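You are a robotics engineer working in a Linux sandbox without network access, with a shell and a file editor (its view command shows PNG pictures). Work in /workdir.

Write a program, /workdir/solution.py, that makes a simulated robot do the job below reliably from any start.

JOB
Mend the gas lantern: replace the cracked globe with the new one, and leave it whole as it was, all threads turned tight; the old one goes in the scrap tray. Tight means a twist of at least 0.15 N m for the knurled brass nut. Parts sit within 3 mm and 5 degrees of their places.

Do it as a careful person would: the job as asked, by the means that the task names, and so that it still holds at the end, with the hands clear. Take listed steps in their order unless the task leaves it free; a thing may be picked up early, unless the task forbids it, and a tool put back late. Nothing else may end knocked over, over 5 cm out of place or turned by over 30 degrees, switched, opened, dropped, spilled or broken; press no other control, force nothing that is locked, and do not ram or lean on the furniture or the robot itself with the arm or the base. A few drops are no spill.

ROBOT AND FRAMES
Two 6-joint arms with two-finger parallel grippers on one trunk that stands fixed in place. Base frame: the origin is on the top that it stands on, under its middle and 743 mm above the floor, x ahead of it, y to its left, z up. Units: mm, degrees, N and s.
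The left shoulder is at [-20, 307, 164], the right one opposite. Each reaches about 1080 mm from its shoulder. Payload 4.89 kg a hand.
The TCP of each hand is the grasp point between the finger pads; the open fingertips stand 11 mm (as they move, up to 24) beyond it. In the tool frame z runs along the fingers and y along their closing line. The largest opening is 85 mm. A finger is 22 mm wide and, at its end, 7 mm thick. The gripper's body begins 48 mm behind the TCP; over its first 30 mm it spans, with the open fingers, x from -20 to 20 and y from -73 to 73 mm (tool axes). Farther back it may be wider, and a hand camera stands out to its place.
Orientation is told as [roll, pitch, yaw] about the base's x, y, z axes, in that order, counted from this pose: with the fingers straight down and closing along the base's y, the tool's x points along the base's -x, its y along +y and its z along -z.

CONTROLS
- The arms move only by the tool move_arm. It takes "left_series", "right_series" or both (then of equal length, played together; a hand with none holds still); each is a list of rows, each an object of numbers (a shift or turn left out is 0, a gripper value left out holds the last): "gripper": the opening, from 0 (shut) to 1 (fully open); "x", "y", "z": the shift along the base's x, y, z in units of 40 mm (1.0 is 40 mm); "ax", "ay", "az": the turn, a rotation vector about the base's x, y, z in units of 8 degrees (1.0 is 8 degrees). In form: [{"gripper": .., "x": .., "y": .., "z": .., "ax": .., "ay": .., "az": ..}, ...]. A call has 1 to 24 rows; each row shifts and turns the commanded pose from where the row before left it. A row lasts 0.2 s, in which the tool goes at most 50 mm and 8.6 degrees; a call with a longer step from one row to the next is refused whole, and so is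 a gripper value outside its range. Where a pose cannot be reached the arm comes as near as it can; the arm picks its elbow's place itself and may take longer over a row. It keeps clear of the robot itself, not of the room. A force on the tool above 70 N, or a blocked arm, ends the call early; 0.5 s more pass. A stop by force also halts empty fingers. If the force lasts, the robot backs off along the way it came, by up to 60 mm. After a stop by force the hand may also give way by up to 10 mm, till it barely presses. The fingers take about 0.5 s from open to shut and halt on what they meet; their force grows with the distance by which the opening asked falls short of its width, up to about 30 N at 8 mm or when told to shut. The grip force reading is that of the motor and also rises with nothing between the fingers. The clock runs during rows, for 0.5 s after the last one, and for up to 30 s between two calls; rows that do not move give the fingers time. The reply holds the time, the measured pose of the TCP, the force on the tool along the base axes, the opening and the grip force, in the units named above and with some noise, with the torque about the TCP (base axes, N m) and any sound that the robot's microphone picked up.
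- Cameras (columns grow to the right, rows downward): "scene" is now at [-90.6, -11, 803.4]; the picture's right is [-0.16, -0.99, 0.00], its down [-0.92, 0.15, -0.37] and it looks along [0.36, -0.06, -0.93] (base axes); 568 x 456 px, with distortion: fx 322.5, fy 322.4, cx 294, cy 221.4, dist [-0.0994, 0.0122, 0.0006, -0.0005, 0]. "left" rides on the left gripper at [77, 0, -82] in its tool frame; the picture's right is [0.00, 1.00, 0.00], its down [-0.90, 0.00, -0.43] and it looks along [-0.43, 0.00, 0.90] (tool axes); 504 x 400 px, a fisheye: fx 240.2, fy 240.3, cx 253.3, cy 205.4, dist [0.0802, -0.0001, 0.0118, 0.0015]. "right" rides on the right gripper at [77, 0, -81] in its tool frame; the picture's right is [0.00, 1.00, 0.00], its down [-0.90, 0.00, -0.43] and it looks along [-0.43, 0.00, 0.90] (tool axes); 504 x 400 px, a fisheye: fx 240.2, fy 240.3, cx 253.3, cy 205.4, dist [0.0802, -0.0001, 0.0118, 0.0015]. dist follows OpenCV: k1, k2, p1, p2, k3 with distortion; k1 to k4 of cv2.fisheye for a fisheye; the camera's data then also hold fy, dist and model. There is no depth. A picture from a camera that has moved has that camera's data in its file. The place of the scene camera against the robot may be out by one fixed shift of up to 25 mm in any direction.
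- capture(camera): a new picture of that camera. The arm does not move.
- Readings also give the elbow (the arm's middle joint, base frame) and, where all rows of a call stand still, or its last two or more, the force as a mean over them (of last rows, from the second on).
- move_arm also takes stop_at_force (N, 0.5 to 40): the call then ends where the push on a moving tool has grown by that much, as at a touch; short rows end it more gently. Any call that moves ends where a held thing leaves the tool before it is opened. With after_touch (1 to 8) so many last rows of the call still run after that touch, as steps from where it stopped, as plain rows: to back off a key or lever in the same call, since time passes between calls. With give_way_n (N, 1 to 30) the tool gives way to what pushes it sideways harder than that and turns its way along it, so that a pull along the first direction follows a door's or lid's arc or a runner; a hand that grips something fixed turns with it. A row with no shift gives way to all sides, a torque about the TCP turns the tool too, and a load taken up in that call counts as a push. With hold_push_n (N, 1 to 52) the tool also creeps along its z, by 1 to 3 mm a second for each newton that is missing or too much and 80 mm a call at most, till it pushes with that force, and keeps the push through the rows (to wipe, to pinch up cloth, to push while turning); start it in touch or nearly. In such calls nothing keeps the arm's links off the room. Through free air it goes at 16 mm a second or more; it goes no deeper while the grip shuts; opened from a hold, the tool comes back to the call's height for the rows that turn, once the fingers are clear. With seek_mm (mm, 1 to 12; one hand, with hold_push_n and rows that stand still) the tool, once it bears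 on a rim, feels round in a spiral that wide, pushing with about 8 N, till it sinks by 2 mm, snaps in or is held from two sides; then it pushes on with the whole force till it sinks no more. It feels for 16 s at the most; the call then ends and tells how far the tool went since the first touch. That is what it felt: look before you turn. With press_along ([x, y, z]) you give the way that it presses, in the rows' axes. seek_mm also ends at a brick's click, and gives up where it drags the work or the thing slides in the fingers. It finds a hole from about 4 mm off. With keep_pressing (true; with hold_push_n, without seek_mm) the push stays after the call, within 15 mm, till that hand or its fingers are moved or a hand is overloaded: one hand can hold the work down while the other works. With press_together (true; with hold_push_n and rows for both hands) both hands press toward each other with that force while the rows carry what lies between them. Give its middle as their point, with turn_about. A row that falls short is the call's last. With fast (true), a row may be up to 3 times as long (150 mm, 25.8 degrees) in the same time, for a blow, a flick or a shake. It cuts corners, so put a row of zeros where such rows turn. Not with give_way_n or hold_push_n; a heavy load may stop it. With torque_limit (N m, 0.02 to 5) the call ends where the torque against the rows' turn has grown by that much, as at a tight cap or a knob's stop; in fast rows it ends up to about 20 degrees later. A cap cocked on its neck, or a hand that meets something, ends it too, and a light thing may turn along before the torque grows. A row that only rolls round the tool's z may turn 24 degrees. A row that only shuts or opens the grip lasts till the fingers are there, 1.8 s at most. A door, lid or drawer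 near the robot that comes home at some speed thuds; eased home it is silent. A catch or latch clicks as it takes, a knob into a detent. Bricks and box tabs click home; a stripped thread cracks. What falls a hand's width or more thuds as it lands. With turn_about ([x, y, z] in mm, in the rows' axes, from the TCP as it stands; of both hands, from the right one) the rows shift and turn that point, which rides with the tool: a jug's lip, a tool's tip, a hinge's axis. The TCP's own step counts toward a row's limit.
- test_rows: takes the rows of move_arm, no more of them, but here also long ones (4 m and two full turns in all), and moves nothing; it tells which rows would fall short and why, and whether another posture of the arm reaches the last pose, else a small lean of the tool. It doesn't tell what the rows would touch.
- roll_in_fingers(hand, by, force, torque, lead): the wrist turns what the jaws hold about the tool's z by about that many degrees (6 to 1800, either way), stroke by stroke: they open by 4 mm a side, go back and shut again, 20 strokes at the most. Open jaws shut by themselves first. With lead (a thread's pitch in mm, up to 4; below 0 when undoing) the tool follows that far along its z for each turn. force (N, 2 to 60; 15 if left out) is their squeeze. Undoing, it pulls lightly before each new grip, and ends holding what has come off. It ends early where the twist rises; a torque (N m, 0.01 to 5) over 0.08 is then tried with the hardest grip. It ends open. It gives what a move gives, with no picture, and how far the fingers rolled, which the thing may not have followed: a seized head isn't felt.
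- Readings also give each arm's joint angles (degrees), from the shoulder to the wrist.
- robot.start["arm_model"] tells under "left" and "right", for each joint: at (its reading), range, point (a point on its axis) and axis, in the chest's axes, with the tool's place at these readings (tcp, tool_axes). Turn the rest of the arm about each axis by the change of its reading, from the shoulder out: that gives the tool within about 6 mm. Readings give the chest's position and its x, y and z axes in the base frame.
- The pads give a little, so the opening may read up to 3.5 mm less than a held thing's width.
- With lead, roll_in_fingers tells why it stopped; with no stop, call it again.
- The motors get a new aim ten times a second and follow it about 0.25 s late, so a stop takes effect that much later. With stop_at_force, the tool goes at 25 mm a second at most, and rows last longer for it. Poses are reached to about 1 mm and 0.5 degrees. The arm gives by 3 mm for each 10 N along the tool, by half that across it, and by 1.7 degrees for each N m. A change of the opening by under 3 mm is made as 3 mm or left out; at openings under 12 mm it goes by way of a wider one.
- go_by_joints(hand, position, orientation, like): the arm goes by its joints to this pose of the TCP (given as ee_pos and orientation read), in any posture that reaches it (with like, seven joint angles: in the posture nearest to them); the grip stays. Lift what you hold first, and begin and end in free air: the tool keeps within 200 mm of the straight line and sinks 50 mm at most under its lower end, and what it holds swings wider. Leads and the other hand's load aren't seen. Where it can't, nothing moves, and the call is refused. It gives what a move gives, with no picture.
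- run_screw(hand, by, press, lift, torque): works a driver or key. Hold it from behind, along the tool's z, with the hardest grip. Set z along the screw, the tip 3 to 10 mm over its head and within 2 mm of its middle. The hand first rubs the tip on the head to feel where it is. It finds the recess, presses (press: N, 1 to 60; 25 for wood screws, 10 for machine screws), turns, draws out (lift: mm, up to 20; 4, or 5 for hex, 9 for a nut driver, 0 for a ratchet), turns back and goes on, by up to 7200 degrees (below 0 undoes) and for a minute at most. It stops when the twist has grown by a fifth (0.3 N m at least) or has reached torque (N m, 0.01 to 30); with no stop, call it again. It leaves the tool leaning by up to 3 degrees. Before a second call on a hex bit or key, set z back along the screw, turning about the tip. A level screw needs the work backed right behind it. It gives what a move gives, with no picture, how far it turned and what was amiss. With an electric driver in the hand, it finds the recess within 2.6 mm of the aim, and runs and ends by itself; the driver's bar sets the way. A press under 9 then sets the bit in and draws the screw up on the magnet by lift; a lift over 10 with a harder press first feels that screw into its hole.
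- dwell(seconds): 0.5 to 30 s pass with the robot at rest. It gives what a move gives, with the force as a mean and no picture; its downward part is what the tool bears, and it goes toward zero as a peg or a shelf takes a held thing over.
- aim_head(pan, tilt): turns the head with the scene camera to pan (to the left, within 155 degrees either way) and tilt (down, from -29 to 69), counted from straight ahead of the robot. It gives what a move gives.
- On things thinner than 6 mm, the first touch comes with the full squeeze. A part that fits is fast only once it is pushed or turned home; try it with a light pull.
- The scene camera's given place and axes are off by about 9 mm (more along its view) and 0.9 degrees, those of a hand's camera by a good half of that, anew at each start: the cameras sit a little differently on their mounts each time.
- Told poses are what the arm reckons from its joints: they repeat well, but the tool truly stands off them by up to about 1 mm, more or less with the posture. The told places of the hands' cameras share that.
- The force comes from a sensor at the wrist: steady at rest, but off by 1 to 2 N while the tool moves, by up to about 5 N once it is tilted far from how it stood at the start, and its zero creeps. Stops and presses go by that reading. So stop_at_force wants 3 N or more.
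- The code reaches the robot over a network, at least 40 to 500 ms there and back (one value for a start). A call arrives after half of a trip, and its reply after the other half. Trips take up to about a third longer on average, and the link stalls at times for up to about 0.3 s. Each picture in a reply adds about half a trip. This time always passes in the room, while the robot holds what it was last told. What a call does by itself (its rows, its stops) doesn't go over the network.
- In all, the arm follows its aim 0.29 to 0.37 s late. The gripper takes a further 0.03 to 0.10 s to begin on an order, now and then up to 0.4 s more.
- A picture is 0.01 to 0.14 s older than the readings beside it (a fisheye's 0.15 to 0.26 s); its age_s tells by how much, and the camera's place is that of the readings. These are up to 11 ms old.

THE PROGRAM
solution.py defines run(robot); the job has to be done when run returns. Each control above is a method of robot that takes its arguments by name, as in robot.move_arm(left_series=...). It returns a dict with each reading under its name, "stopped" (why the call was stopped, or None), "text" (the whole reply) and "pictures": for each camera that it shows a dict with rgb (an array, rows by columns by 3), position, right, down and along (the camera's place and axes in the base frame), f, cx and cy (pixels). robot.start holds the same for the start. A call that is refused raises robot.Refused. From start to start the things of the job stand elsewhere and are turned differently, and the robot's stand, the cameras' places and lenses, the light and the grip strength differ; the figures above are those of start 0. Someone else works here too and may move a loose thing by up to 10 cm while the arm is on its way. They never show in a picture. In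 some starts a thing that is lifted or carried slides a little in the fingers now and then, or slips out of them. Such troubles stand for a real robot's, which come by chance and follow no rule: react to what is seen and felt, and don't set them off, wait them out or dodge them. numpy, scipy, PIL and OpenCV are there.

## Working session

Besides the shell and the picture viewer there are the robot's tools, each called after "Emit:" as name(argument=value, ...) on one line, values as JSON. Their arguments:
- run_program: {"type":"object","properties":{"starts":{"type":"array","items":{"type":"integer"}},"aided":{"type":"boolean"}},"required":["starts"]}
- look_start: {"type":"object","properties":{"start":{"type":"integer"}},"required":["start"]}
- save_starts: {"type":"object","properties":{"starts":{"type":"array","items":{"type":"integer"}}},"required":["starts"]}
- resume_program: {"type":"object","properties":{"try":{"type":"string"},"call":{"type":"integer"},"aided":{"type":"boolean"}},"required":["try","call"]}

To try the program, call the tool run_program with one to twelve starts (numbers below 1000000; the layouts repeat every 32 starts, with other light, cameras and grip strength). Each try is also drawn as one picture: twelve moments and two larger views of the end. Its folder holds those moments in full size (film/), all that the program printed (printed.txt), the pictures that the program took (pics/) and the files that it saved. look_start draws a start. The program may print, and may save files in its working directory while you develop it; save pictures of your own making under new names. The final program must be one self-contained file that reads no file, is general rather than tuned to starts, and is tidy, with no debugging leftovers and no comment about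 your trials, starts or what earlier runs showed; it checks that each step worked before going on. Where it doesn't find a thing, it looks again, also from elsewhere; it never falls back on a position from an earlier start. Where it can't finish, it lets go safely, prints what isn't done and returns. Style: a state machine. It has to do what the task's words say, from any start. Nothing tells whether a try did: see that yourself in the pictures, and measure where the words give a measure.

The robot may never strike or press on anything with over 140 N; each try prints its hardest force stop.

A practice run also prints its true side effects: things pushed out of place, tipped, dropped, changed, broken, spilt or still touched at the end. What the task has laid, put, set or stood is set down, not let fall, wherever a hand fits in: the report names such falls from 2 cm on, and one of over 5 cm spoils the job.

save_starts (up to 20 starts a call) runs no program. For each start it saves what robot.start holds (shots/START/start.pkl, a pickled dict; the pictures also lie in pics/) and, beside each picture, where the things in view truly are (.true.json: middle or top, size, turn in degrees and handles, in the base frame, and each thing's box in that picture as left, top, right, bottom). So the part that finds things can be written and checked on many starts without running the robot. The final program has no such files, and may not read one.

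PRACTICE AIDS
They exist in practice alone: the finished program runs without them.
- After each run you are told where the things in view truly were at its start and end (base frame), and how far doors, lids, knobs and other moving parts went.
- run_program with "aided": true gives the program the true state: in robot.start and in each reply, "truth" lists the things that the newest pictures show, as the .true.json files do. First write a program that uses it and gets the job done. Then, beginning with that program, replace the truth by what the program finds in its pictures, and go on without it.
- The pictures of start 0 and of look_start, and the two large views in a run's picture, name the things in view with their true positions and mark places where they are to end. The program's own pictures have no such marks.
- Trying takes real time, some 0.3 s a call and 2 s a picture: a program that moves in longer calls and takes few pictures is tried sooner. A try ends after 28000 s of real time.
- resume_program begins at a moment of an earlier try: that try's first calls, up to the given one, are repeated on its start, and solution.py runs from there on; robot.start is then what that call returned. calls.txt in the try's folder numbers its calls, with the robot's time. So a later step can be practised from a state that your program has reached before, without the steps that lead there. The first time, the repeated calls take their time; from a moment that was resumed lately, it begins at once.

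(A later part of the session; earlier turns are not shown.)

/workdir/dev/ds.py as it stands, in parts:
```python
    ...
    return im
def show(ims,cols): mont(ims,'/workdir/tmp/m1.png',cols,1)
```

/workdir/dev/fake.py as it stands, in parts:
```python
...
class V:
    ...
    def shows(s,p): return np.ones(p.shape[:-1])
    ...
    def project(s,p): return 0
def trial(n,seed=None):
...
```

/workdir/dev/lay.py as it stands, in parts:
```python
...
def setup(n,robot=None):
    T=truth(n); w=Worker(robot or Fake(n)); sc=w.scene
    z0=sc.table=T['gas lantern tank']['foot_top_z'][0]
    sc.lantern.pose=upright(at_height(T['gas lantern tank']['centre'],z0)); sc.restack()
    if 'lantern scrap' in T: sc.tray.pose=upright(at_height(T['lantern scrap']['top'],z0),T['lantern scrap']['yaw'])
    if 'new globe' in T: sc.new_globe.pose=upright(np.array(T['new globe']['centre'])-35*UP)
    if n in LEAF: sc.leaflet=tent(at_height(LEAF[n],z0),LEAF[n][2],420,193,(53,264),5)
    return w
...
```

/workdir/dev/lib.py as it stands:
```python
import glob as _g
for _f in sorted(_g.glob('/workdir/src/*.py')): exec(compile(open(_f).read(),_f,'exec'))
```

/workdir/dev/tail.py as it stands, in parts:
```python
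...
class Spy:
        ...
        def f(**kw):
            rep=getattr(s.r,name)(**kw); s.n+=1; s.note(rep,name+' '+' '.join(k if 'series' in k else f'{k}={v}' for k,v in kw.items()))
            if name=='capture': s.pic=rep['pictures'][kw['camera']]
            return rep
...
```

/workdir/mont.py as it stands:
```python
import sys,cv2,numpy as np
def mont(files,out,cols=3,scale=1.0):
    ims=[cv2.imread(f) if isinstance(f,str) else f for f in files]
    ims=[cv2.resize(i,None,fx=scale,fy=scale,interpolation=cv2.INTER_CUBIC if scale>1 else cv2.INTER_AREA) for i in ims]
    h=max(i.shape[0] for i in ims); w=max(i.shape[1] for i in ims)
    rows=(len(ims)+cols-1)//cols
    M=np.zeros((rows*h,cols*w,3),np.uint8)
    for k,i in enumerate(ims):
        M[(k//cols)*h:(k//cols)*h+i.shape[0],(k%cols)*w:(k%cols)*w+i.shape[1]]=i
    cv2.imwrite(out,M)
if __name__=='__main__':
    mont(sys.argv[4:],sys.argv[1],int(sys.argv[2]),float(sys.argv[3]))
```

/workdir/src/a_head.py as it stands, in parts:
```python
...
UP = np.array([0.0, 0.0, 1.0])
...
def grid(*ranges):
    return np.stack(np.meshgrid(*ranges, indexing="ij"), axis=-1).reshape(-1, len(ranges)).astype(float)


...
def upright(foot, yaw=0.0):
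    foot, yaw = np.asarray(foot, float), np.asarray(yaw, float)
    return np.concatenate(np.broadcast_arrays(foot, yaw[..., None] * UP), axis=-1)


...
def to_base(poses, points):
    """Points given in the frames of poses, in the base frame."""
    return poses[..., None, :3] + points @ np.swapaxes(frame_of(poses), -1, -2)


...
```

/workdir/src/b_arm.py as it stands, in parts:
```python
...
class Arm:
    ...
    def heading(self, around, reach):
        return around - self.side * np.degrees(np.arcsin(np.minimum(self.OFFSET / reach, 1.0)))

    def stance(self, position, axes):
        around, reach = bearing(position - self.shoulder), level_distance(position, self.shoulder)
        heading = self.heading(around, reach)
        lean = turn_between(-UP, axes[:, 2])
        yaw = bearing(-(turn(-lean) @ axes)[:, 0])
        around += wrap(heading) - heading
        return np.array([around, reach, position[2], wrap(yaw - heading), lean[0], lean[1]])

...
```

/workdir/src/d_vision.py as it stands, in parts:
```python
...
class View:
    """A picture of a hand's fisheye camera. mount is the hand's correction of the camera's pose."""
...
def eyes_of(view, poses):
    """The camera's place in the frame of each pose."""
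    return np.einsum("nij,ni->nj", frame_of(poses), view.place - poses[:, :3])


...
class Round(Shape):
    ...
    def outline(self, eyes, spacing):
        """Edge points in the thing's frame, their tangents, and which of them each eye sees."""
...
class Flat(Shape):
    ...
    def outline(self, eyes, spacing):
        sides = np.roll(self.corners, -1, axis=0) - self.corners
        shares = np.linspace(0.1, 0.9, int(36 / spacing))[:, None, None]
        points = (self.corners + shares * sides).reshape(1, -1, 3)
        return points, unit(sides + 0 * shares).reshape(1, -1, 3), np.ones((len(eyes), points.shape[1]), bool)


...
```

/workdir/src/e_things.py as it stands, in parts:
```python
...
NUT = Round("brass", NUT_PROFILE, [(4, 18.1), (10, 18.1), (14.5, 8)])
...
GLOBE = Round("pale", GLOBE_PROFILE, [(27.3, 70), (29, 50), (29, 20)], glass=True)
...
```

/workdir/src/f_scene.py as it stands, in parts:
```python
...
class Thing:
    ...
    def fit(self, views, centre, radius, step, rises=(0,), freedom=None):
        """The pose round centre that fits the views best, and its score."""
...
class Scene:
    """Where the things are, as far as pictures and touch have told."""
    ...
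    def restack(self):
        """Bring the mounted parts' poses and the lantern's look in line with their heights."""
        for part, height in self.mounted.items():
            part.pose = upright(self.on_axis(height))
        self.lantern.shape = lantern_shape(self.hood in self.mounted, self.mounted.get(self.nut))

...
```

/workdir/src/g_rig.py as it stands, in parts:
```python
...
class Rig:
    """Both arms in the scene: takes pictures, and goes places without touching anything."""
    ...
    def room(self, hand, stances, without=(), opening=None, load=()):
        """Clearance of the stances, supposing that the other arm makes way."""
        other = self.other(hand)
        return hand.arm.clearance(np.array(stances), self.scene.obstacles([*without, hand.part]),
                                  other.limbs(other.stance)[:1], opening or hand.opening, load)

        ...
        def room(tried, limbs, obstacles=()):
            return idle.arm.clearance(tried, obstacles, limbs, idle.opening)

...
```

Emit:
run_program(starts=[17,18,9], aided=true)

```text
start 17: the program ran to its end; ended at 630 s after 381 calls; force stops 0; side effects: none; picture: runs/015_start17/film.png
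truly, at the start (base frame, mm): gas lantern tank middle [155.0, -52.0, 101.0], turned 25.0 degrees; new globe middle [243.0, -275.0, 35.0], turned 44.0 degrees; lantern hood middle [155.0, -52.0, 175.0], turned 25.0 degrees; knurled brass nut middle [155.0, -52.0, 205.0], turned 25.0 degrees; cracked globe middle [155.0, -52.0, 127.0], turned 25.0 degrees; lantern scrap top [204.0, 289.0, -2.0], turned 61.0 degrees
truly, at the end (base frame, mm): gas lantern tank middle [154.0, -51.0, 101.0], turned 27.0 degrees; new globe middle [154.0, -51.0, 127.0], turned 16.0 degrees; lantern hood middle [154.0, -51.0, 175.0], turned 32.0 degrees; knurled brass nut middle [154.0, -51.0, 205.0], turned 64.0 degrees; cracked globe middle [201.0, 287.0, 33.0], turned 64.0 degrees; lantern scrap top [204.0, 289.0, -2.0], turned 61.0 degrees; scrap tray middle [204.0, 289.0, 8.0], turned 61.0 degrees
Setback in trying to put the nut back: the nut is no longer in its place.
The nut took 0.28 N m and is 1.8 mm from its first height.
The lantern is mended and the cracked globe is in the scrap tray.
r0 r0 r0 r0 r0 r0 630s

start 18: the program ran to its end; ended at 713 s after 434 calls; force stops 0; side effects: none; picture: runs/015_start18/film.png
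truly, at the start (base frame, mm): gas lantern tank middle [155.0, -87.0, 102.0], turned 144.0 degrees; new globe middle [294.0, -332.0, 36.0], turned -163.0 degrees; lantern hood middle [155.0, -87.0, 176.0], turned 144.0 degrees; knurled brass nut middle [155.0, -87.0, 206.0], turned 144.0 degrees; cracked globe middle [155.0, -87.0, 128.0], turned 144.0 degrees; lantern scrap top [174.0, 199.0, -1.0], turned 95.0 degrees
truly, at the end (base frame, mm): gas lantern tank middle [154.0, -78.0, 102.0], turned 144.0 degrees; new globe middle [154.0, -77.0, 128.0], turned 148.0 degrees; lantern hood middle [154.0, -78.0, 176.0], turned 138.0 degrees; knurled brass nut middle [154.0, -78.0, 206.0], turned -138.0 degrees; cracked globe middle [178.0, 200.0, 34.0], turned 129.0 degrees; lantern scrap top [174.0, 199.0, -1.0], turned 95.0 degrees; scrap tray middle [174.0, 199.0, 9.0], turned 95.0 degrees
Setback in trying to put the nut back: the nut does not go down into its place.
Setback in trying to put the nut back: the nut does not go down into its place.
Setback in trying to put the nut back: the nut does not sit in its place.
Setback in trying to put the nut back: the nut does not go down into its place.
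The nut took 0.31 N m and is 1.3 mm from its first height.
The lantern is mended and the cracked globe is in the scrap tray.
l0 l0 l0 l0 l0 l0 l0 713s

start 9: the program ran to its end; ended at 712 s after 351 calls; force stops 0; side effects: none; picture: runs/015_start9/film.png
truly, at the start (base frame, mm): gas lantern tank middle [236.0, -138.0, 99.0], turned 97.0 degrees; new globe middle [157.0, -331.0, 33.0], turned -7.0 degrees; lantern hood middle [236.0, -138.0, 173.0], turned 97.0 degrees; knurled brass nut middle [236.0, -138.0, 203.0], turned 97.0 degrees; cracked globe middle [236.0, -138.0, 125.0], turned 97.0 degrees; lantern scrap top [228.0, 136.0, -4.0], turned 64.0 degrees
truly, at the end (base frame, mm): gas lantern tank middle [236.0, -138.0, 99.0], turned 92.0 degrees; new globe middle [236.0, -139.0, 125.0], turned -44.0 degrees; lantern hood middle [237.0, -139.0, 173.0], turned 95.0 degrees; knurled brass nut middle [236.0, -138.0, 203.0], turned 133.0 degrees; cracked globe middle [229.0, 134.0, 31.0], turned 73.0 degrees; lantern scrap top [228.0, 136.0, -4.0], turned 64.0 degrees; lantern leaflet middle [-215.0, -181.0, 124.0], turned 80.0 degrees; scrap tray middle [228.0, 136.0, 6.0], turned 64.0 degrees
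Setback in trying to put the cracked globe in the scrap tray: the cracked globe is no longer in its place.
The nut took 0.29 N m and is 2.0 mm from its first height.
The lantern is mended and the cracked globe is in the scrap tray.
l0 l0 l0 l15 l0 l0 712s
```

```bash
cd /workdir; cat tmp/fake0.txt | sed 's/L L L L R R R R//; s/\( x\)\{4,\}/ xx../g' | cut -c1-200; grep -hE "MOUNT|SPOT|LEAF" runs/015*/calls.log; grep -E "FIT " runs/015_start18/calls.log | grep -v r130 | cut -d' ' -f2,4-
```

```text
0 None 464s cpu30 yaw0  R nut:l0 xx.. R hoo:l0 cra:l0 new:l0 R hoo:l0 nut:l0 L
# 32 SPOT True [-10.1  -2.    6. ]
# 32 LEAF [-207.2   66.     0. ] 93 None
# 57 MOUNT [ 1.4  3.1 -4.9  0.1  0.1 -0. ] [-0.6  0.4  6. ] table 0.0 0.57 0.59 0.58 0.56 0.54 0.52
# 62 MOUNT [ 1.5  0.2  1.1  0.1  0.1 -0. ] [-0.6  0.4 -0.7] table -6.7 0.57 0.59 0.58 0.56 0.54 0.52
# 62 LEAF [-205.8   61.6   -6.7] 94 [-206.0, 60.0, 126.0]
# 90 MOUNT [ 3.2 -1.6 10.  -0.  -0.1 -0.1] [-0.2  0.7 -0.7] table -6.7 0.58 0.56 0.56 0.51 0.52 0.52
# 32 SPOT True [-8.7 27.3  5. ]
# 32 LEAF [-201.1 -187.8    0. ] 89 None
# 57 MOUNT [ 0.   1.7 -8.7 -0.1 -0.1 -0. ] [ 0.7 -0.8  5. ] table 0.0 0.52 0.53 0.52 0.47 0.48 0.48
# 62 MOUNT [ 0.  -0.7 -3.7 -0.1 -0.1 -0. ] [ 0.7 -0.8 -0.6] table -5.6 0.53 0.53 0.52 0.47 0.48 0.48
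# 62 LEAF [-204.2 -187.7   -5.6] 90 [-203.0, -187.0, 127.0]
# 32 SPOT True [4.8 0.1 8. ]
# 32 LEAF [-220.1 -184.1    0. ] 78 None
# 57 MOUNT [ -4.3   0.9 -11.6   0.5  -0.    0.1] [-0.1 -1.2  8. ] table 0.0 0.55 0.52 0.55 0.50 0.47 0.50
# 62 MOUNT [-4.3 -3.  -3.4  0.5 -0.   0.1] [-0.1 -1.2 -1.1] table -9.1 0.55 0.52 0.55 0.51 0.47 0.50
# 62 LEAF [-218.6 -182.7   -9.1] 80 None
62 FIND_THINGS scrap_tray r520 v10 0.79 2.6 -0.5 -0.6 tilt 0.0 None
62 FIND_THINGS new_globe r520 v10 0.61 1.2 -0.8 1.5 tilt 2.0 0
67 UNSCREW lantern r12 v1 0.47 0.2 -0.4 -0.6 tilt 0.0 0
71 UNSCREW lantern r12 v1 0.50 0.2 -0.1 -0.6 tilt 0.0 0
107 UNSCREW nut r3 v1 0.38 0.9 -0.8 2.0 tilt 0.4 0
113 NUT_ASIDE nut r3 v1 0.43 1.6 -1.2 2.3 tilt 0.6 1
120 NUT_ASIDE nut r3 v1 0.30 1.0 0.1 0.3 tilt 0.2 0
124 NUT_ASIDE nut r12 v1 0.43 1.2 0.1 0.3 tilt 1.8 0
129 HOOD_ASIDE lantern r12 v1 0.49 0.6 -0.5 -0.6 tilt 0.0 0
133 HOOD_ASIDE lantern r12 v1 0.40 0.6 0.3 -0.6 tilt 0.0 0
142 HOOD_ASIDE hood r3 v1 0.46 1.0 0.0 0.8 tilt 0.6 0
148 HOOD_ASIDE hood r3 v1 0.49 0.4 -1.1 0.8 tilt 0.6 1
158 HOOD_ASIDE hood r12 v1 0.48 1.3 -1.5 0.7 tilt 0.1 0
163 SCRAP_GLOBE lantern r12 v1 0.29 0.1 -0.9 -0.6 tilt 0.0 0
168 SCRAP_GLOBE lantern r12 v1 0.30 0.3 -0.6 -0.6 tilt 0.0 0
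174 SCRAP_GLOBE cracked_globe r3 v1 0.24 0.6 -0.5 1.4 tilt 0.1 0
178 SCRAP_GLOBE cracked_globe r3 v1 0.27 0.4 0.1 0.9 tilt 0.4 0
178 SCRAP_GLOBE scrap_tray r12 v1 0.64 3.8 0.6 -0.6 tilt 0.0 None
185 SCRAP_GLOBE cracked_globe r12 v1 0.33 4.5 1.2 1.9 tilt 7.7 0
185 SCRAP_GLOBE scrap_tray r12 v1 0.69 3.9 -1.2 -0.6 tilt 0.0 None
190 FIT_GLOBE new_globe r12 v1 0.59 0.6 0.5 1.5 tilt 0.4 0
194 FIT_GLOBE new_globe r12 v1 0.54 0.5 0.5 1.2 tilt 0.4 0
200 FIT_GLOBE new_globe r3 v1 0.55 0.4 0.5 1.4 tilt 0.3 0
204 FIT_GLOBE new_globe r3 v1 0.39 0.7 0.0 1.1 tilt 0.3 1
204 FIT_GLOBE lantern r12 v1 0.45 0.8 -0.5 -0.6 tilt 0.0 0
210 FIT_GLOBE new_globe r3 v1 0.41 1.3 -0.2 1.3 tilt 0.3 0
214 FIT_GLOBE new_globe r12 v1 0.12 5.4 -7.2 -91.6 tilt 4.8 0
214 FIT_GLOBE new_globe r2 v1 0.56 1.6 -0.2 2.2 tilt 0.0 0
214 FIT_GLOBE lantern r12 v1 0.32 0.6 -1.2 -0.6 tilt 0.0 0
219 FIT_HOOD hood r12 v1 0.44 1.7 -1.0 0.6 tilt 0.2 0
223 FIT_HOOD hood r12 v1 0.40 1.5 -0.9 0.6 tilt 0.2 0
229 FIT_HOOD hood r3 v1 0.45 1.0 -0.7 1.4 tilt 0.1 0
233 FIT_HOOD hood r3 v1 0.49 1.2 0.2 1.4 tilt 0.5 0
233 FIT_HOOD lantern r12 v1 0.53 0.6 -0.8 -0.6 tilt 0.0 0
243 FIT_HOOD hood r12 v1 0.03 13.7 7.0 -160.2 tilt 1.3 0
243 FIT_HOOD hood r2 v1 0.34 1.4 0.1 0.2 tilt 0.0 0
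243 FIT_HOOD lantern r12 v1 0.44 0.5 -0.8 -0.6 tilt 0.0 0
248 FIT_NUT nut r12 v1 0.61 1.0 0.5 -0.5 tilt 0.3 0
252 FIT_NUT nut r12 v1 0.54 1.1 0.1 0.6 tilt 1.0 0
258 FIT_NUT nut r3 v1 0.49 0.8 -0.2 0.6 tilt 0.6 0
262 FIT_NUT nut r3 v1 0.49 1.7 -0.1 2.9 tilt 0.4 1
262 FIT_NUT lantern r12 v1 0.42 0.7 -0.7 -0.6 tilt 0.0 0
267 FIT_NUT nut r3 v1 0.55 2.2 -0.7 2.5 tilt 0.3 0
271 FIT_NUT nut r3 v1 0.54 2.7 -0.4 2.2 tilt 0.3 0
275 FIT_NUT nut r3 v1 0.53 2.3 -0.4 2.4 tilt 0.4 0
282 FIT_NUT nut r3 v1 0.49 2.0 -0.4 2.4 tilt 0.7 0
282 FIT_NUT lantern r12 v1 0.42 0.2 -0.4 -0.6 tilt 0.0 0
286 FIT_NUT nut r3 v1 0.54 1.9 -0.3 2.8 tilt 0.1 0
290 FIT_NUT nut r3 v1 0.54 1.8 -0.5 2.5 tilt 0.3 0
294 FIT_NUT nut r3 v1 0.52 2.5 -0.5 2.7 tilt 0.2 0
301 FIT_NUT nut r3 v1 0.46 0.7 0.0 1.5 tilt 0.8 0
301 FIT_NUT lantern r12 v1 0.46 0.0 -1.0 -0.6 tilt 0.0 0
309 FIT_NUT nut r3 v1 0.49 1.2 0.9 1.9 tilt 0.1 0
313 FIT_NUT nut r3 v1 0.50 1.9 -0.0 1.7 tilt 0.1 0
317 FIT_NUT nut r12 v1 0.00 -11.0 -12.9 -208.6 tilt 0.0 0
317 FIT_NUT nut r2 v1 0.54 2.8 0.3 3.7 tilt 0.0 0
317 FIT_NUT lantern r12 v1 0.44 1.0 -0.7 -0.6 tilt 0.0 0
324 FIT_NUT lantern r12 v1 0.44 1.1 -0.9 -0.6 tilt 0.0 0
328 FIT_NUT lantern r12 v1 0.43 0.8 -0.5 -0.6 tilt 0.0 0
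334 FIT_NUT nut r3 v1 0.49 2.4 -0.4 2.3 tilt 0.3 0
338 FIT_NUT nut r3 v1 0.49 2.5 -0.4 2.1 tilt 0.6 0
338 FIT_NUT lantern r12 v1 0.42 1.2 -0.4 -0.6 tilt 0.0 0
343 FIT_NUT nut r3 v1 0.51 2.7 -0.5 2.3 tilt 0.2 0
347 FIT_NUT nut r3 v1 0.52 2.0 -0.4 2.4 tilt 0.1 0
351 FIT_NUT nut r3 v1 0.51 2.4 -0.2 2.3 tilt 0.2 0
358 FIT_NUT nut r3 v1 0.46 0.7 -0.3 1.7 tilt 0.9 0
358 FIT_NUT lantern r12 v1 0.43 -0.1 0.1 -0.6 tilt 0.0 0
366 FIT_NUT nut r12 v1 0.00 -12.1 -11.8 -208.6 tilt 0.0 0
366 FIT_NUT nut r2 v1 0.52 0.7 0.5 0.1 tilt 0.0 0
366 FIT_NUT lantern r12 v1 0.46 0.3 0.6 -0.6 tilt 0.0 0
371 TIGHTEN lantern r12 v1 0.48 0.1 0.6 -0.6 tilt 0.0 0
375 TIGHTEN lantern r12 v1 0.47 0.2 0.8 -0.6 tilt 0.0 0
419 TIGHTEN nut r2 v1 0.59 -0.2 -0.1 -1.9 tilt 0.0 0
424 INSPECT lantern r12 v1 0.51 0.2 0.1 -0.6 tilt 0.0 0
428 INSPECT scrap_tray r12 v1 0.69 2.3 0.8 -0.6 tilt 0.0 None
432 INSPECT cracked_globe r12 v1 0.23 -1.3 1.4 -6.4 tilt 2.9 0
```

```bash
cd /workdir/dev && cat > dv.py <<'EOF'
from lib import *
import pickle,glob,os,sys,time
sys.path.insert(0,'/workdir')
from mont import mont
np.set_printoptions(precision=1,suppress=True,linewidth=200)
NAMES={'lantern':'gas lantern tank','nut':'knurled brass nut','hood':'lantern hood','cracked globe':'cracked globe','new globe':'new globe','scrap tray':'lantern scrap'}
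HT={'lantern':214,'nut':18,'hood':42,'cracked globe':70,'new globe':70,'scrap tray':8}
def load(f,n=None):
    if n is not None: f=glob.glob(f'/workdir/runs/{f}/v{n:03d}_*')[0]
    d=pickle.load(open(f,'rb')); v=View(d['pic'],d['mount']); v.free_depth=d['free'].astype(np.float32); v.d=d; v.f=f
    sc=v.sc=Scene(); sc.table=d['table']; v.N={t.name:t for t in sc.things}
    for t in sc.things: t.pose=d['poses'][t.name]
    sc.mounted={v.N[k]:h for k,h in d['mounted'].items()}
    if sc.lantern.pose is not None: sc.restack()
    return v
def tfoot(v,n):
    t=v.d['truth'][NAMES[n]]; return np.array(t.get('centre',t.get('top')),float)-HT[n]/2*UP
def draw(v,items,S=2,crop=None,mask=False,text=''):
    im=v.d['pic']['rgb'][:,:,::-1].copy()
    if mask:
        m=cv2.resize((v.free_depth<9000).astype(np.uint8),None,fx=2,fy=2,interpolation=0)>0; im[m]=im[m]*0.6+np.array([0,90,0])
    im=cv2.resize(im,None,fx=S,fy=S,interpolation=cv2.INTER_CUBIC)
    for shape,pose in items:
        own,t,real=(p[0] for p in shape.outline(eyes_of(v,pose[None]),1.0)); P=to_base(pose,own[real]); px=v.project(P[v.shows(P)])
        for p in px: cv2.circle(im,tuple(np.round(((p+0.5)*S-0.5)*16).astype(int).tolist()),14,(0,255,0),-1,cv2.LINE_AA,4)
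    if crop is not None:
        if np.isscalar(crop):
            c=v.project(to_base(items[0][1],items[0][0].patches.mean(0)[None]))[0].astype(int); c=np.clip(c,crop,[504-crop,400-crop]); crop=(c[0]-crop,c[1]-crop,c[0]+crop,c[1]+crop)
        im=im[int(crop[1]*S):int(crop[3]*S),int(crop[0]*S):int(crop[2]*S)].copy()
    cv2.putText(im,v.f.split('start')[1].replace('.pkl','')+' '+text,(3,14),0,0.45,(0,255,255),1)
    return im
def show(ims,cols): mont(ims,'/workdir/tmp/m1.png',cols,1)
if __name__=='__main__':
    show([draw(load(sys.argv[1],int(n)),[],float(sys.argv[3])) for n in sys.argv[4:]],int(sys.argv[2]))
EOF
python - <<'EOF'
from dv import *
ims=[]
for n in (258,262,267):
    v=load('015_start18',n); p=v.sc.nut; pose,s=p.fit([v],p.pose,3,3,range(-15,7,3)); ims.append(draw(v,[(NUT,pose)],4,50))
for r,n in (('015_start18',185),('015_start18',432),('015_start9',int(os.popen("grep 'SCRAP_GLOBE cracked_globe r12' /workdir/runs/015_start9/calls.log").read().split()[1]))):
    v=load(r,n); p=v.sc.old_globe; ims.append(draw(v,[(GLOBE,upright(tfoot(v,p.name)))],2,100))
show(ims,3)
EOF
cd ..; grep -E "FIT.*(cracked|nut r2)" runs/015_start9/calls.log | cut -d' ' -f2,4-; grep -E "FIT FIT_NUT nut" runs/015_start17/calls.log | cut -d' ' -f2,4-; cat tmp/fake0.txt | cut -c1-100; ps aux | grep fake | head -2
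```

```text
173 SCRAP_GLOBE cracked_globe r3 v1 0.34 -0.3 -0.4 -0.6 tilt 0.0 0
177 SCRAP_GLOBE cracked_globe r3 v1 0.30 0.1 -0.3 -0.1 tilt 0.2 0
184 SCRAP_GLOBE cracked_globe r12 v1 0.39 0.5 -6.2 -1.4 tilt 8.8 0
184 SCRAP_GLOBE cracked_globe r130 v1 0.40 1.7 -8.2 -3.4 tilt 12.1 0
190 SCRAP_GLOBE cracked_globe r12 v2 0.43 0.2 -1.0 -0.5 tilt 1.4 0
190 SCRAP_GLOBE cracked_globe r130 v2 0.44 -0.2 -7.1 -2.7 tilt 10.1 0
276 FIT_NUT nut r2 v1 0.45 -2.0 -1.4 -4.3 tilt 0.0 0
336 TIGHTEN nut r2 v1 0.50 -0.5 -1.6 -3.1 tilt 0.0 0
349 INSPECT cracked_globe r12 v1 0.36 -2.5 -7.7 0.9 tilt 14.7 0
349 INSPECT cracked_globe r130 v1 0.36 -2.8 -8.2 -0.7 tilt 14.9 0
267 FIT_NUT nut r12 v1 0.60 0.3 0.3 -1.0 tilt 1.1 0
267 FIT_NUT nut r130 v1 0.60 0.4 0.2 -1.0 tilt 0.9 0
271 FIT_NUT nut r12 v1 0.05 -48.5 6.0 7.6 tilt 0.6 0
271 FIT_NUT nut r130 v1 0.11 -2.8 -0.8 -0.1 tilt 2.9 0
279 FIT_NUT nut r12 v2 0.04 -63.5 20.5 6.1 tilt 5.6 0
279 FIT_NUT nut r130 v2 0.59 -0.5 0.2 -1.9 tilt 4.5 0
284 FIT_NUT nut r12 v1 0.52 -1.2 0.6 2.6 tilt 0.6 0
284 FIT_NUT nut r130 v1 0.52 -1.3 0.6 2.9 tilt 0.7 0
288 FIT_NUT nut r12 v1 0.38 0.1 0.5 -0.4 tilt 0.8 0
288 FIT_NUT nut r130 v1 0.38 -0.1 0.4 -0.3 tilt 0.8 0
294 FIT_NUT nut r3 v1 0.52 0.3 0.4 -0.7 tilt 0.2 0
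298 FIT_NUT nut r3 v1 0.47 0.3 0.9 -0.9 tilt 0.5 0
306 FIT_NUT nut r3 v1 0.48 0.3 0.5 0.1 tilt 0.1 0
312 FIT_NUT nut r12 v1 0.00 -11.3 -11.0 -208.7 tilt 0.0 0
312 FIT_NUT nut r130 v1 0.25 69.9 122.4 -209.1 tilt 5.5 0
312 FIT_NUT nut r2 v1 0.58 0.1 0.6 0.4 tilt 0.0 0
0 None 464s cpu30 yaw0 L L L L R R R R R nut:l0 x x x x x x x x x R hoo:l0 cra:l0 new:l0 R hoo:l0 nu
agent     3913  0.0  0.0   4320  2668 ?        S    09:22   0:00 grep fake
```

View /workdir/tmp/m1.png

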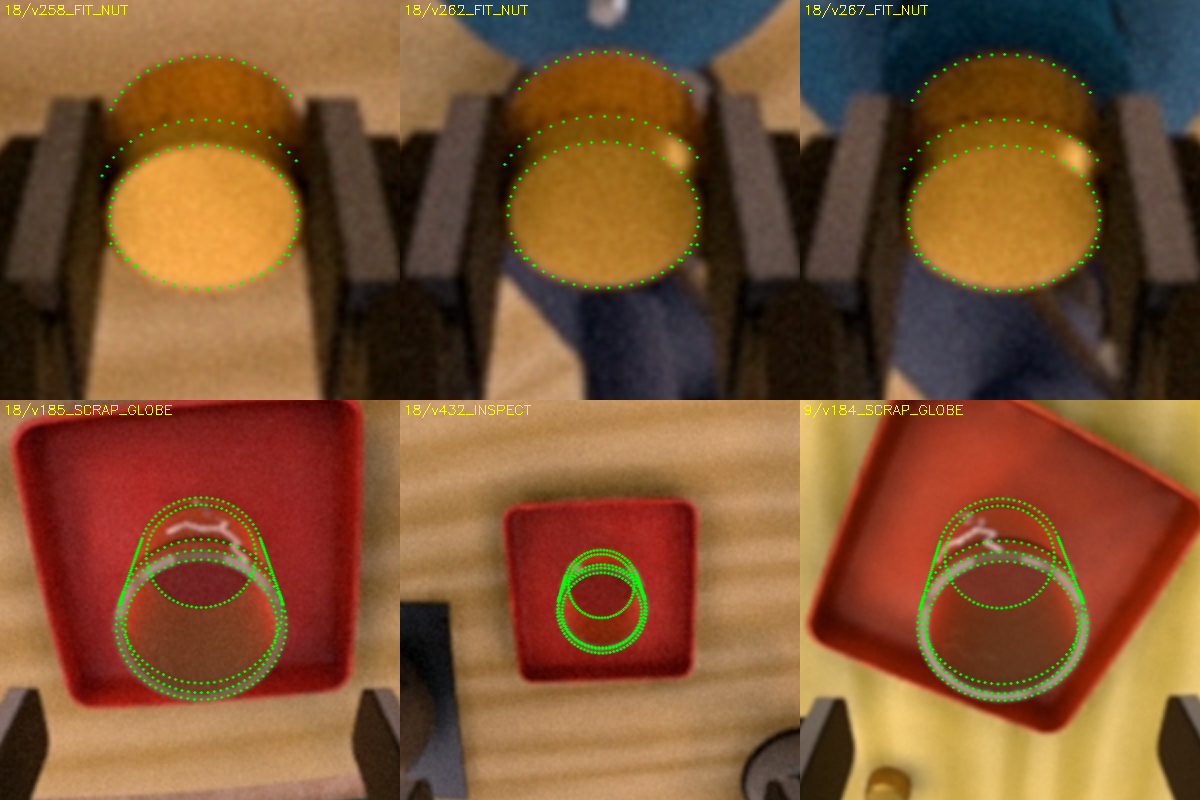

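```bash
cd /workdir/dev && pkill -f fake.py; export OMP_NUM_THREADS=1 OPENBLAS_NUM_THREADS=1; cat > f2.py <<'EOF'
import fake,lib,sys,time
from lay import *
old=lib.plan_route; n=[0]
def pr(a,b,c):
    t=time.time(); r=old(a,b,c)
    if r is None:
        print('FAIL',a[:4],b[:4],c(np.array([a,b])),'%.1fs'%(time.time()-t),flush=True); n[0]+=1
        if n[0]>int(sys.argv[2]): sys.exit()
    else: last[:]=[b]
    return r
last=[]
lib.plan_route=pr
om=lib.Rig.make_way
def mw(s,hand,st,sight):
    k=n[0]
    try: return om(s,hand,st,sight)
    finally:
        if n[0]>k: print('  while',hand.name,'at',hand.stance,'to',st[-1])
lib.Rig.make_way=mw
fake.trial(int(sys.argv[1]))
EOF
timeout 250 python f2.py 1 5; timeout 250 python f2.py 0 3;  timeout 250 python f2.py 13 3
```

```text
FAIL [ 57.5 220.  680.  149.1] [157.5 220.  430.  149.1] [94.9 87.3] 2.2s
FAIL [ 57.5 220.  680.  149.1] [157.5 220.  560.  149.1] [94.9 87.3] 2.1s
FAIL [ 57.5 220.  680.  149.1] [157.5 220.  680.  149.1] [94.9 87.3] 2.0s
FAIL [ 57.5 220.  680.  149.1] [144.8 320.  680.  149.1] [94.9 62.1] 2.0s
FAIL [ 57.5 220.  680.  149.1] [177.5 220.  560.  149.1] [ 94.9 126.1] 2.1s
FAIL [ 57.5 220.  680.  149.1] [177.5 220.  430.  149.1] [ 94.9 126.1] 2.2s
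  while left at [-78.1 440.6 288.   90.4   0.   -0. ] to [-88.2 620.4  44.   45.8  -0.    0. ]
FAIL [ 17.5 220.  430.  164.7] [177.5 220.  560.  164.7] [51.9 68.1] 2.3s
FAIL [ 17.5 220.  430.  164.7] [177.5 220.  680.  164.7] [51.9 68.1] 2.5s
FAIL [ 17.5 220.  430.  164.7] [177.5 220.  430.  164.7] [51.9 68.1] 2.3s
FAIL [ 17.5 220.  430.  164.7] [164.8 320.  430.  164.7] [51.9 68.1] 2.4s
  while left at [-79.6 529.8 272.  160.    0.    0. ] to [-90.  620.   24.8 122.6  -0.    0. ]
FAIL [ -47.3  473.4  457.9 -138.4] [-137.5  220.   430.  -138.4] [46.7 49. ] 2.3s
FAIL [ -47.3  473.4  457.9 -138.4] [-137.5  220.   560.  -138.4] [46.7 49. ] 2.4s
FAIL [ -47.3  473.4  457.9 -138.4] [-137.5  220.   680.  -138.4] [46.7 49. ] 2.5s
FAIL [ -47.3  473.4  457.9 -138.4] [-157.5  220.   430.  -138.4] [ 46.7 100.8] 2.4s
  while right at [ 68.5 363.1 313.   28.1   0.    0. ] to [ 72.9 713.5  73.  -47.1   0.2  -0. ]
```

```bash
cd /workdir/dev && export OMP_NUM_THREADS=1 OPENBLAS_NUM_THREADS=1; python - <<'EOF'
from lay import *
for n in (0,1,8,9,12,13,16,7,20):
    w=setup(n)
    for h in w.rig.hands:
        B=grid(range(-160,161,20),(220,320,450),(430,560,680),[0],[0],[0]); B[:,0]-=h.arm.heading(0,B[:,1])
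        r=w.rig.room(h,B).reshape(17,9).max(1)
        if r.min()<24: print(n,h.name,'side',h.arm.side,'now %d'%h.arm.heading(*h.stance[:2]),' '.join('%d:%d'%(a,b) for a,b in zip(range(-160,161,20),r) if b<24))
print(h.arm.limits.T)
EOF
```

```text
0 right side 1.0 now -40 60:-3 80:-34 100:-30 120:22
1 right side 1.0 now 1 60:11 80:-1
12 right side 1.0 now 10 60:20 80:15
13 left side -1.0 now -30 -80:0 -60:-10
7 left side -1.0 now -14 0:-20 20:-56 40:-77 60:-79 80:-62 100:-28 120:16
20 right side 1.0 now 11 -120:-1 -100:-48 -80:-83 -60:-98 -40:-98 -20:-83 0:-48 20:-1
[[-170.  -95.    2.  -66. -170. -175.]
 [ 170.  112.  164.  273.  170.  175.]]
```

```bash
cd /workdir && awk '$1>=59 && $1<=61' runs/015_start18/calls.log | dev/lg 200; awk '$1>=234 && $1<=241 || $1>=263 && $1<=278 || $1>=302 && $1<=315' runs/015_start18/calls.log | grep -vE "dwell|capture" | sed 's/(.newglobe[^)]*)//; s/(.lanhood[^)]*)//' | dev/lg 210; grep lantank runs/015_start18/calls.log | sed -E "s/^([0-9]+).*lantank., (\[[^)]*)\).*/\1 \2/" | tr '\n' ';'; grep STATE runs/015_start17/calls.log | cut -d' ' -f4- | tr '\n' ' '
```

```text
59 test_rows left None  every row is in reach
60  left 80.4 156.2 -87.4 271.7 -0.1 -0.2 175.6 -0.2 0.4 0.4 -0.06 -0.03 0.0 0.0  
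61  left stop_at_force=4.0 84.3 156.3 -87.6 239.1 0.0 -0.2 175.6 0.3 -0.1 1.1 0.0 0.03 0.01 0.0  "stopped in row 16 (left hand): TOUCH"
234  left 402.6 155.3 -87.7 283.1 -0.2 0.5 -179.9 -0.3 -0.1 -0.1 -0.02 -0.06 0.0 36.4  
235  left 403.9 155.1 -88.1 283.4 -0.2 0.5 -179.9 0.3 0.7 -0.5 -0.11 0.04 0.01 36.4  
236  left 405.2 156.3 -88.0 282.9 -0.2 0.5 -179.9 0.3 0.4 -0.2 -0.07 0.04 0.0 36.4  
237  left 406.6 155.9 -87.5 283.5 -0.2 0.5 -179.9 0.4 0.7 -0.2 -0.11 0.05 0.01 36.4  
238  left stop_at_force=5.0 411.3 156.2 -88.1 205.4 -0.2 0.5 -179.9 -0.1 0.5 0.0 -0.1 -0.03 0.01 36.4  
239  left stop_at_force=5.0 413.0 156.3 -88.1 200.7 -0.2 0.5 -179.9 0.6 1.2 1.4 -0.2 0.07 0.01 36.4  "stopped in row 5 (left hand): TOUCH"
240  left 414.5 156.3 -88.0 201.3 -0.2 0.5 -179.9 0.3 0.4 0.5 -0.08 0.04 0.0 60.4  
241  left 416.3 156.2 -87.8 283.6 -0.2 0.5 -179.9 0.7 0.4 -0.2 -0.08 0.09 -0.01 60.4  
263  left 446.2 154.9 -88.0 273.6 -0.3 -0.2 150.2 0.7 0.6 -0.1 -0.12 0.09 -0.01 27.6 (branut 154 -88 254 -114.0 0) 
264  left stop_at_force=5.0 448.9 155.1 -87.5 235.3 -0.3 -0.2 150.2 0.8 0.3 0.7 -0.12 0.05 0.0 27.6 (branut 154 -87 216 -114.0 0) 
265  left stop_at_force=5.0 450.3 155.7 -87.3 230.9 -0.2 -0.2 150.2 2.0 1.0 0.9 -0.08 0.1 -0.02 27.6 (lantank 154 -87 102 145.0 0) (branut 154 -87 212 -114.0 0) "stopped in row 4 (left hand): TOUCH"
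268  left hold_push_n=7 press_along=0 0 -1 453.6 155.8 -87.0 230.8 0.0 -0.1 150.2 0.9 2.0 5.3 -0.03 0.04 0.0 27.6   
269  left stop_at_force=5.0 454.8 155.8 -87.0 230.9 0.1 -0.1 150.1 0.6 0.6 1.1 -0.11 0.05 -0.02 27.6  "stopped in row 3 (left hand): TOUCH"
272  left hold_push_n=7 press_along=0 0 -1 458.2 155.8 -87.0 230.8 0.1 0.0 150.1 -0.1 2.0 5.9 -0.11 0.05 -0.02 27.6  
273  left stop_at_force=5.0 459.4 155.8 -87.0 230.8 0.1 0.0 150.1 0.3 0.8 1.2 -0.2 0.03 -0.02 27.6  "stopped in row 3 (left hand): TOUCH"
276  left hold_push_n=7 press_along=0 0 -1 462.7 155.7 -87.1 230.8 -0.1 0.1 150.1 -0.7 2.2 8.1 -0.17 0.1 -0.03 27.6  
278  left 465.2 155.5 -87.1 273.4 -0.4 0.1 150.1 0.5 0.4 -0.6 -0.09 0.07 0.0 27.6 (lantank 159 -82 102 145.0 0)   (branut 154 -87 254 -113.0 0) 
302  left 494.4 155.5 -80.7 272.4 -0.3 0.1 -165.1 -0.3 0.1 -0.4 -0.03 -0.04 0.01 27.6 (branut 155 -81 253 -67.0 1) 
303  left 495.8 155.5 -80.9 272.9 -0.3 0.1 -165.1 0.4 0.9 -0.1 -0.15 0.06 0.0 27.6 (branut 155 -81 254 -67.0 1) 
304  left 497.1 156.8 -80.6 272.1 -0.3 0.1 -165.1 0.2 0.3 -0.3 -0.05 0.04 0.01 27.6 (branut 156 -81 253 -67.0 1) 
305  left 498.4 156.5 -80.9 273.0 -0.3 0.1 -165.1 0.3 0.5 -0.2 -0.09 0.03 0.0 27.6 (branut 155 -81 254 -67.0 1) 
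306  left stop_at_force=5.0 501.2 156.7 -80.8 234.3 -0.3 0.1 -165.1 0.5 1.4 0.5 -0.04 -0.01 0.01 27.6 (branut 156 -81 215 -67.0 1) 
307  left stop_at_force=5.0 502.6 156.7 -80.3 231.4 -0.2 0.1 -165.1 -0.2 2.4 0.4 -0.11 -0.04 0.01 27.6  (branut 156 -81 212 -66.0 0) "stopped in row 4 (left hand): TOUCH"
310  left hold_push_n=7 press_along=0 0 -1 505.9 156.7 -80.0 231.2 -0.3 0.1 -165.1 -1.0 4.3 7.4 -0.01 0.02 -0.01 27.6 (lantank 155 -80 102 145.0 0) (branut 156 -80 212 -66.0 0) 
311  left stop_at_force=5.0 507.1 156.6 -80.1 231.3 -0.3 0.1 -165.1 -0.5 2.6 0.4 -0.05 -0.02 -0.02 27.6  (branut 155 -80 212 -66.0 0) "stopped in row 3 (left hand): TOUCH"
314  left 510.0 156.5 -81.5 231.0 -0.3 0.1 -165.1 -0.2 0.5 0.7 -0.08 -0.03 0.0 52.4  
315  left 511.4 156.7 -80.9 273.3 -0.3 0.1 -165.1 -0.4 0.2 -0.4 -0.06 -0.06 0.0 52.4  
0 [155, -87, 102], 144.0, 0;86 [155, -87, 102], 145.0, 0;265 [154, -87, 102], 145.0, 0;278 [159, -82, 102], 145.0, 0;287 [158, -82, 102], 145.0, 0;297 [156, -80, 102], 145.0, 0;310 [155, -80, 102], 145.0, 0;331 [154, -79, 102], 145.0, 0;354 [153, -78, 102], 145.0, 0;388 [153, -78, 102], 146.0, 0;389 [153, -78, 102], 145.0, 0;407 [154, -78, 102], 144.0, 0;LOOK_ROUND 0.0 CALIBRATE 25.2 FIND_THINGS 84.1 UNSCREW 134.6 NUT_ASIDE 240.4 HOOD_ASIDE 255.6 SCRAP_GLOBE 293.7 FIT_GLOBE 344.7 FIT_HOOD 392.5 FIT_NUT 432.4 RECOVER 446.9 FIT_NUT 455.4 TIGHTEN 497.3 INSPECT 613.6 WITHDRAW 626.7 
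```

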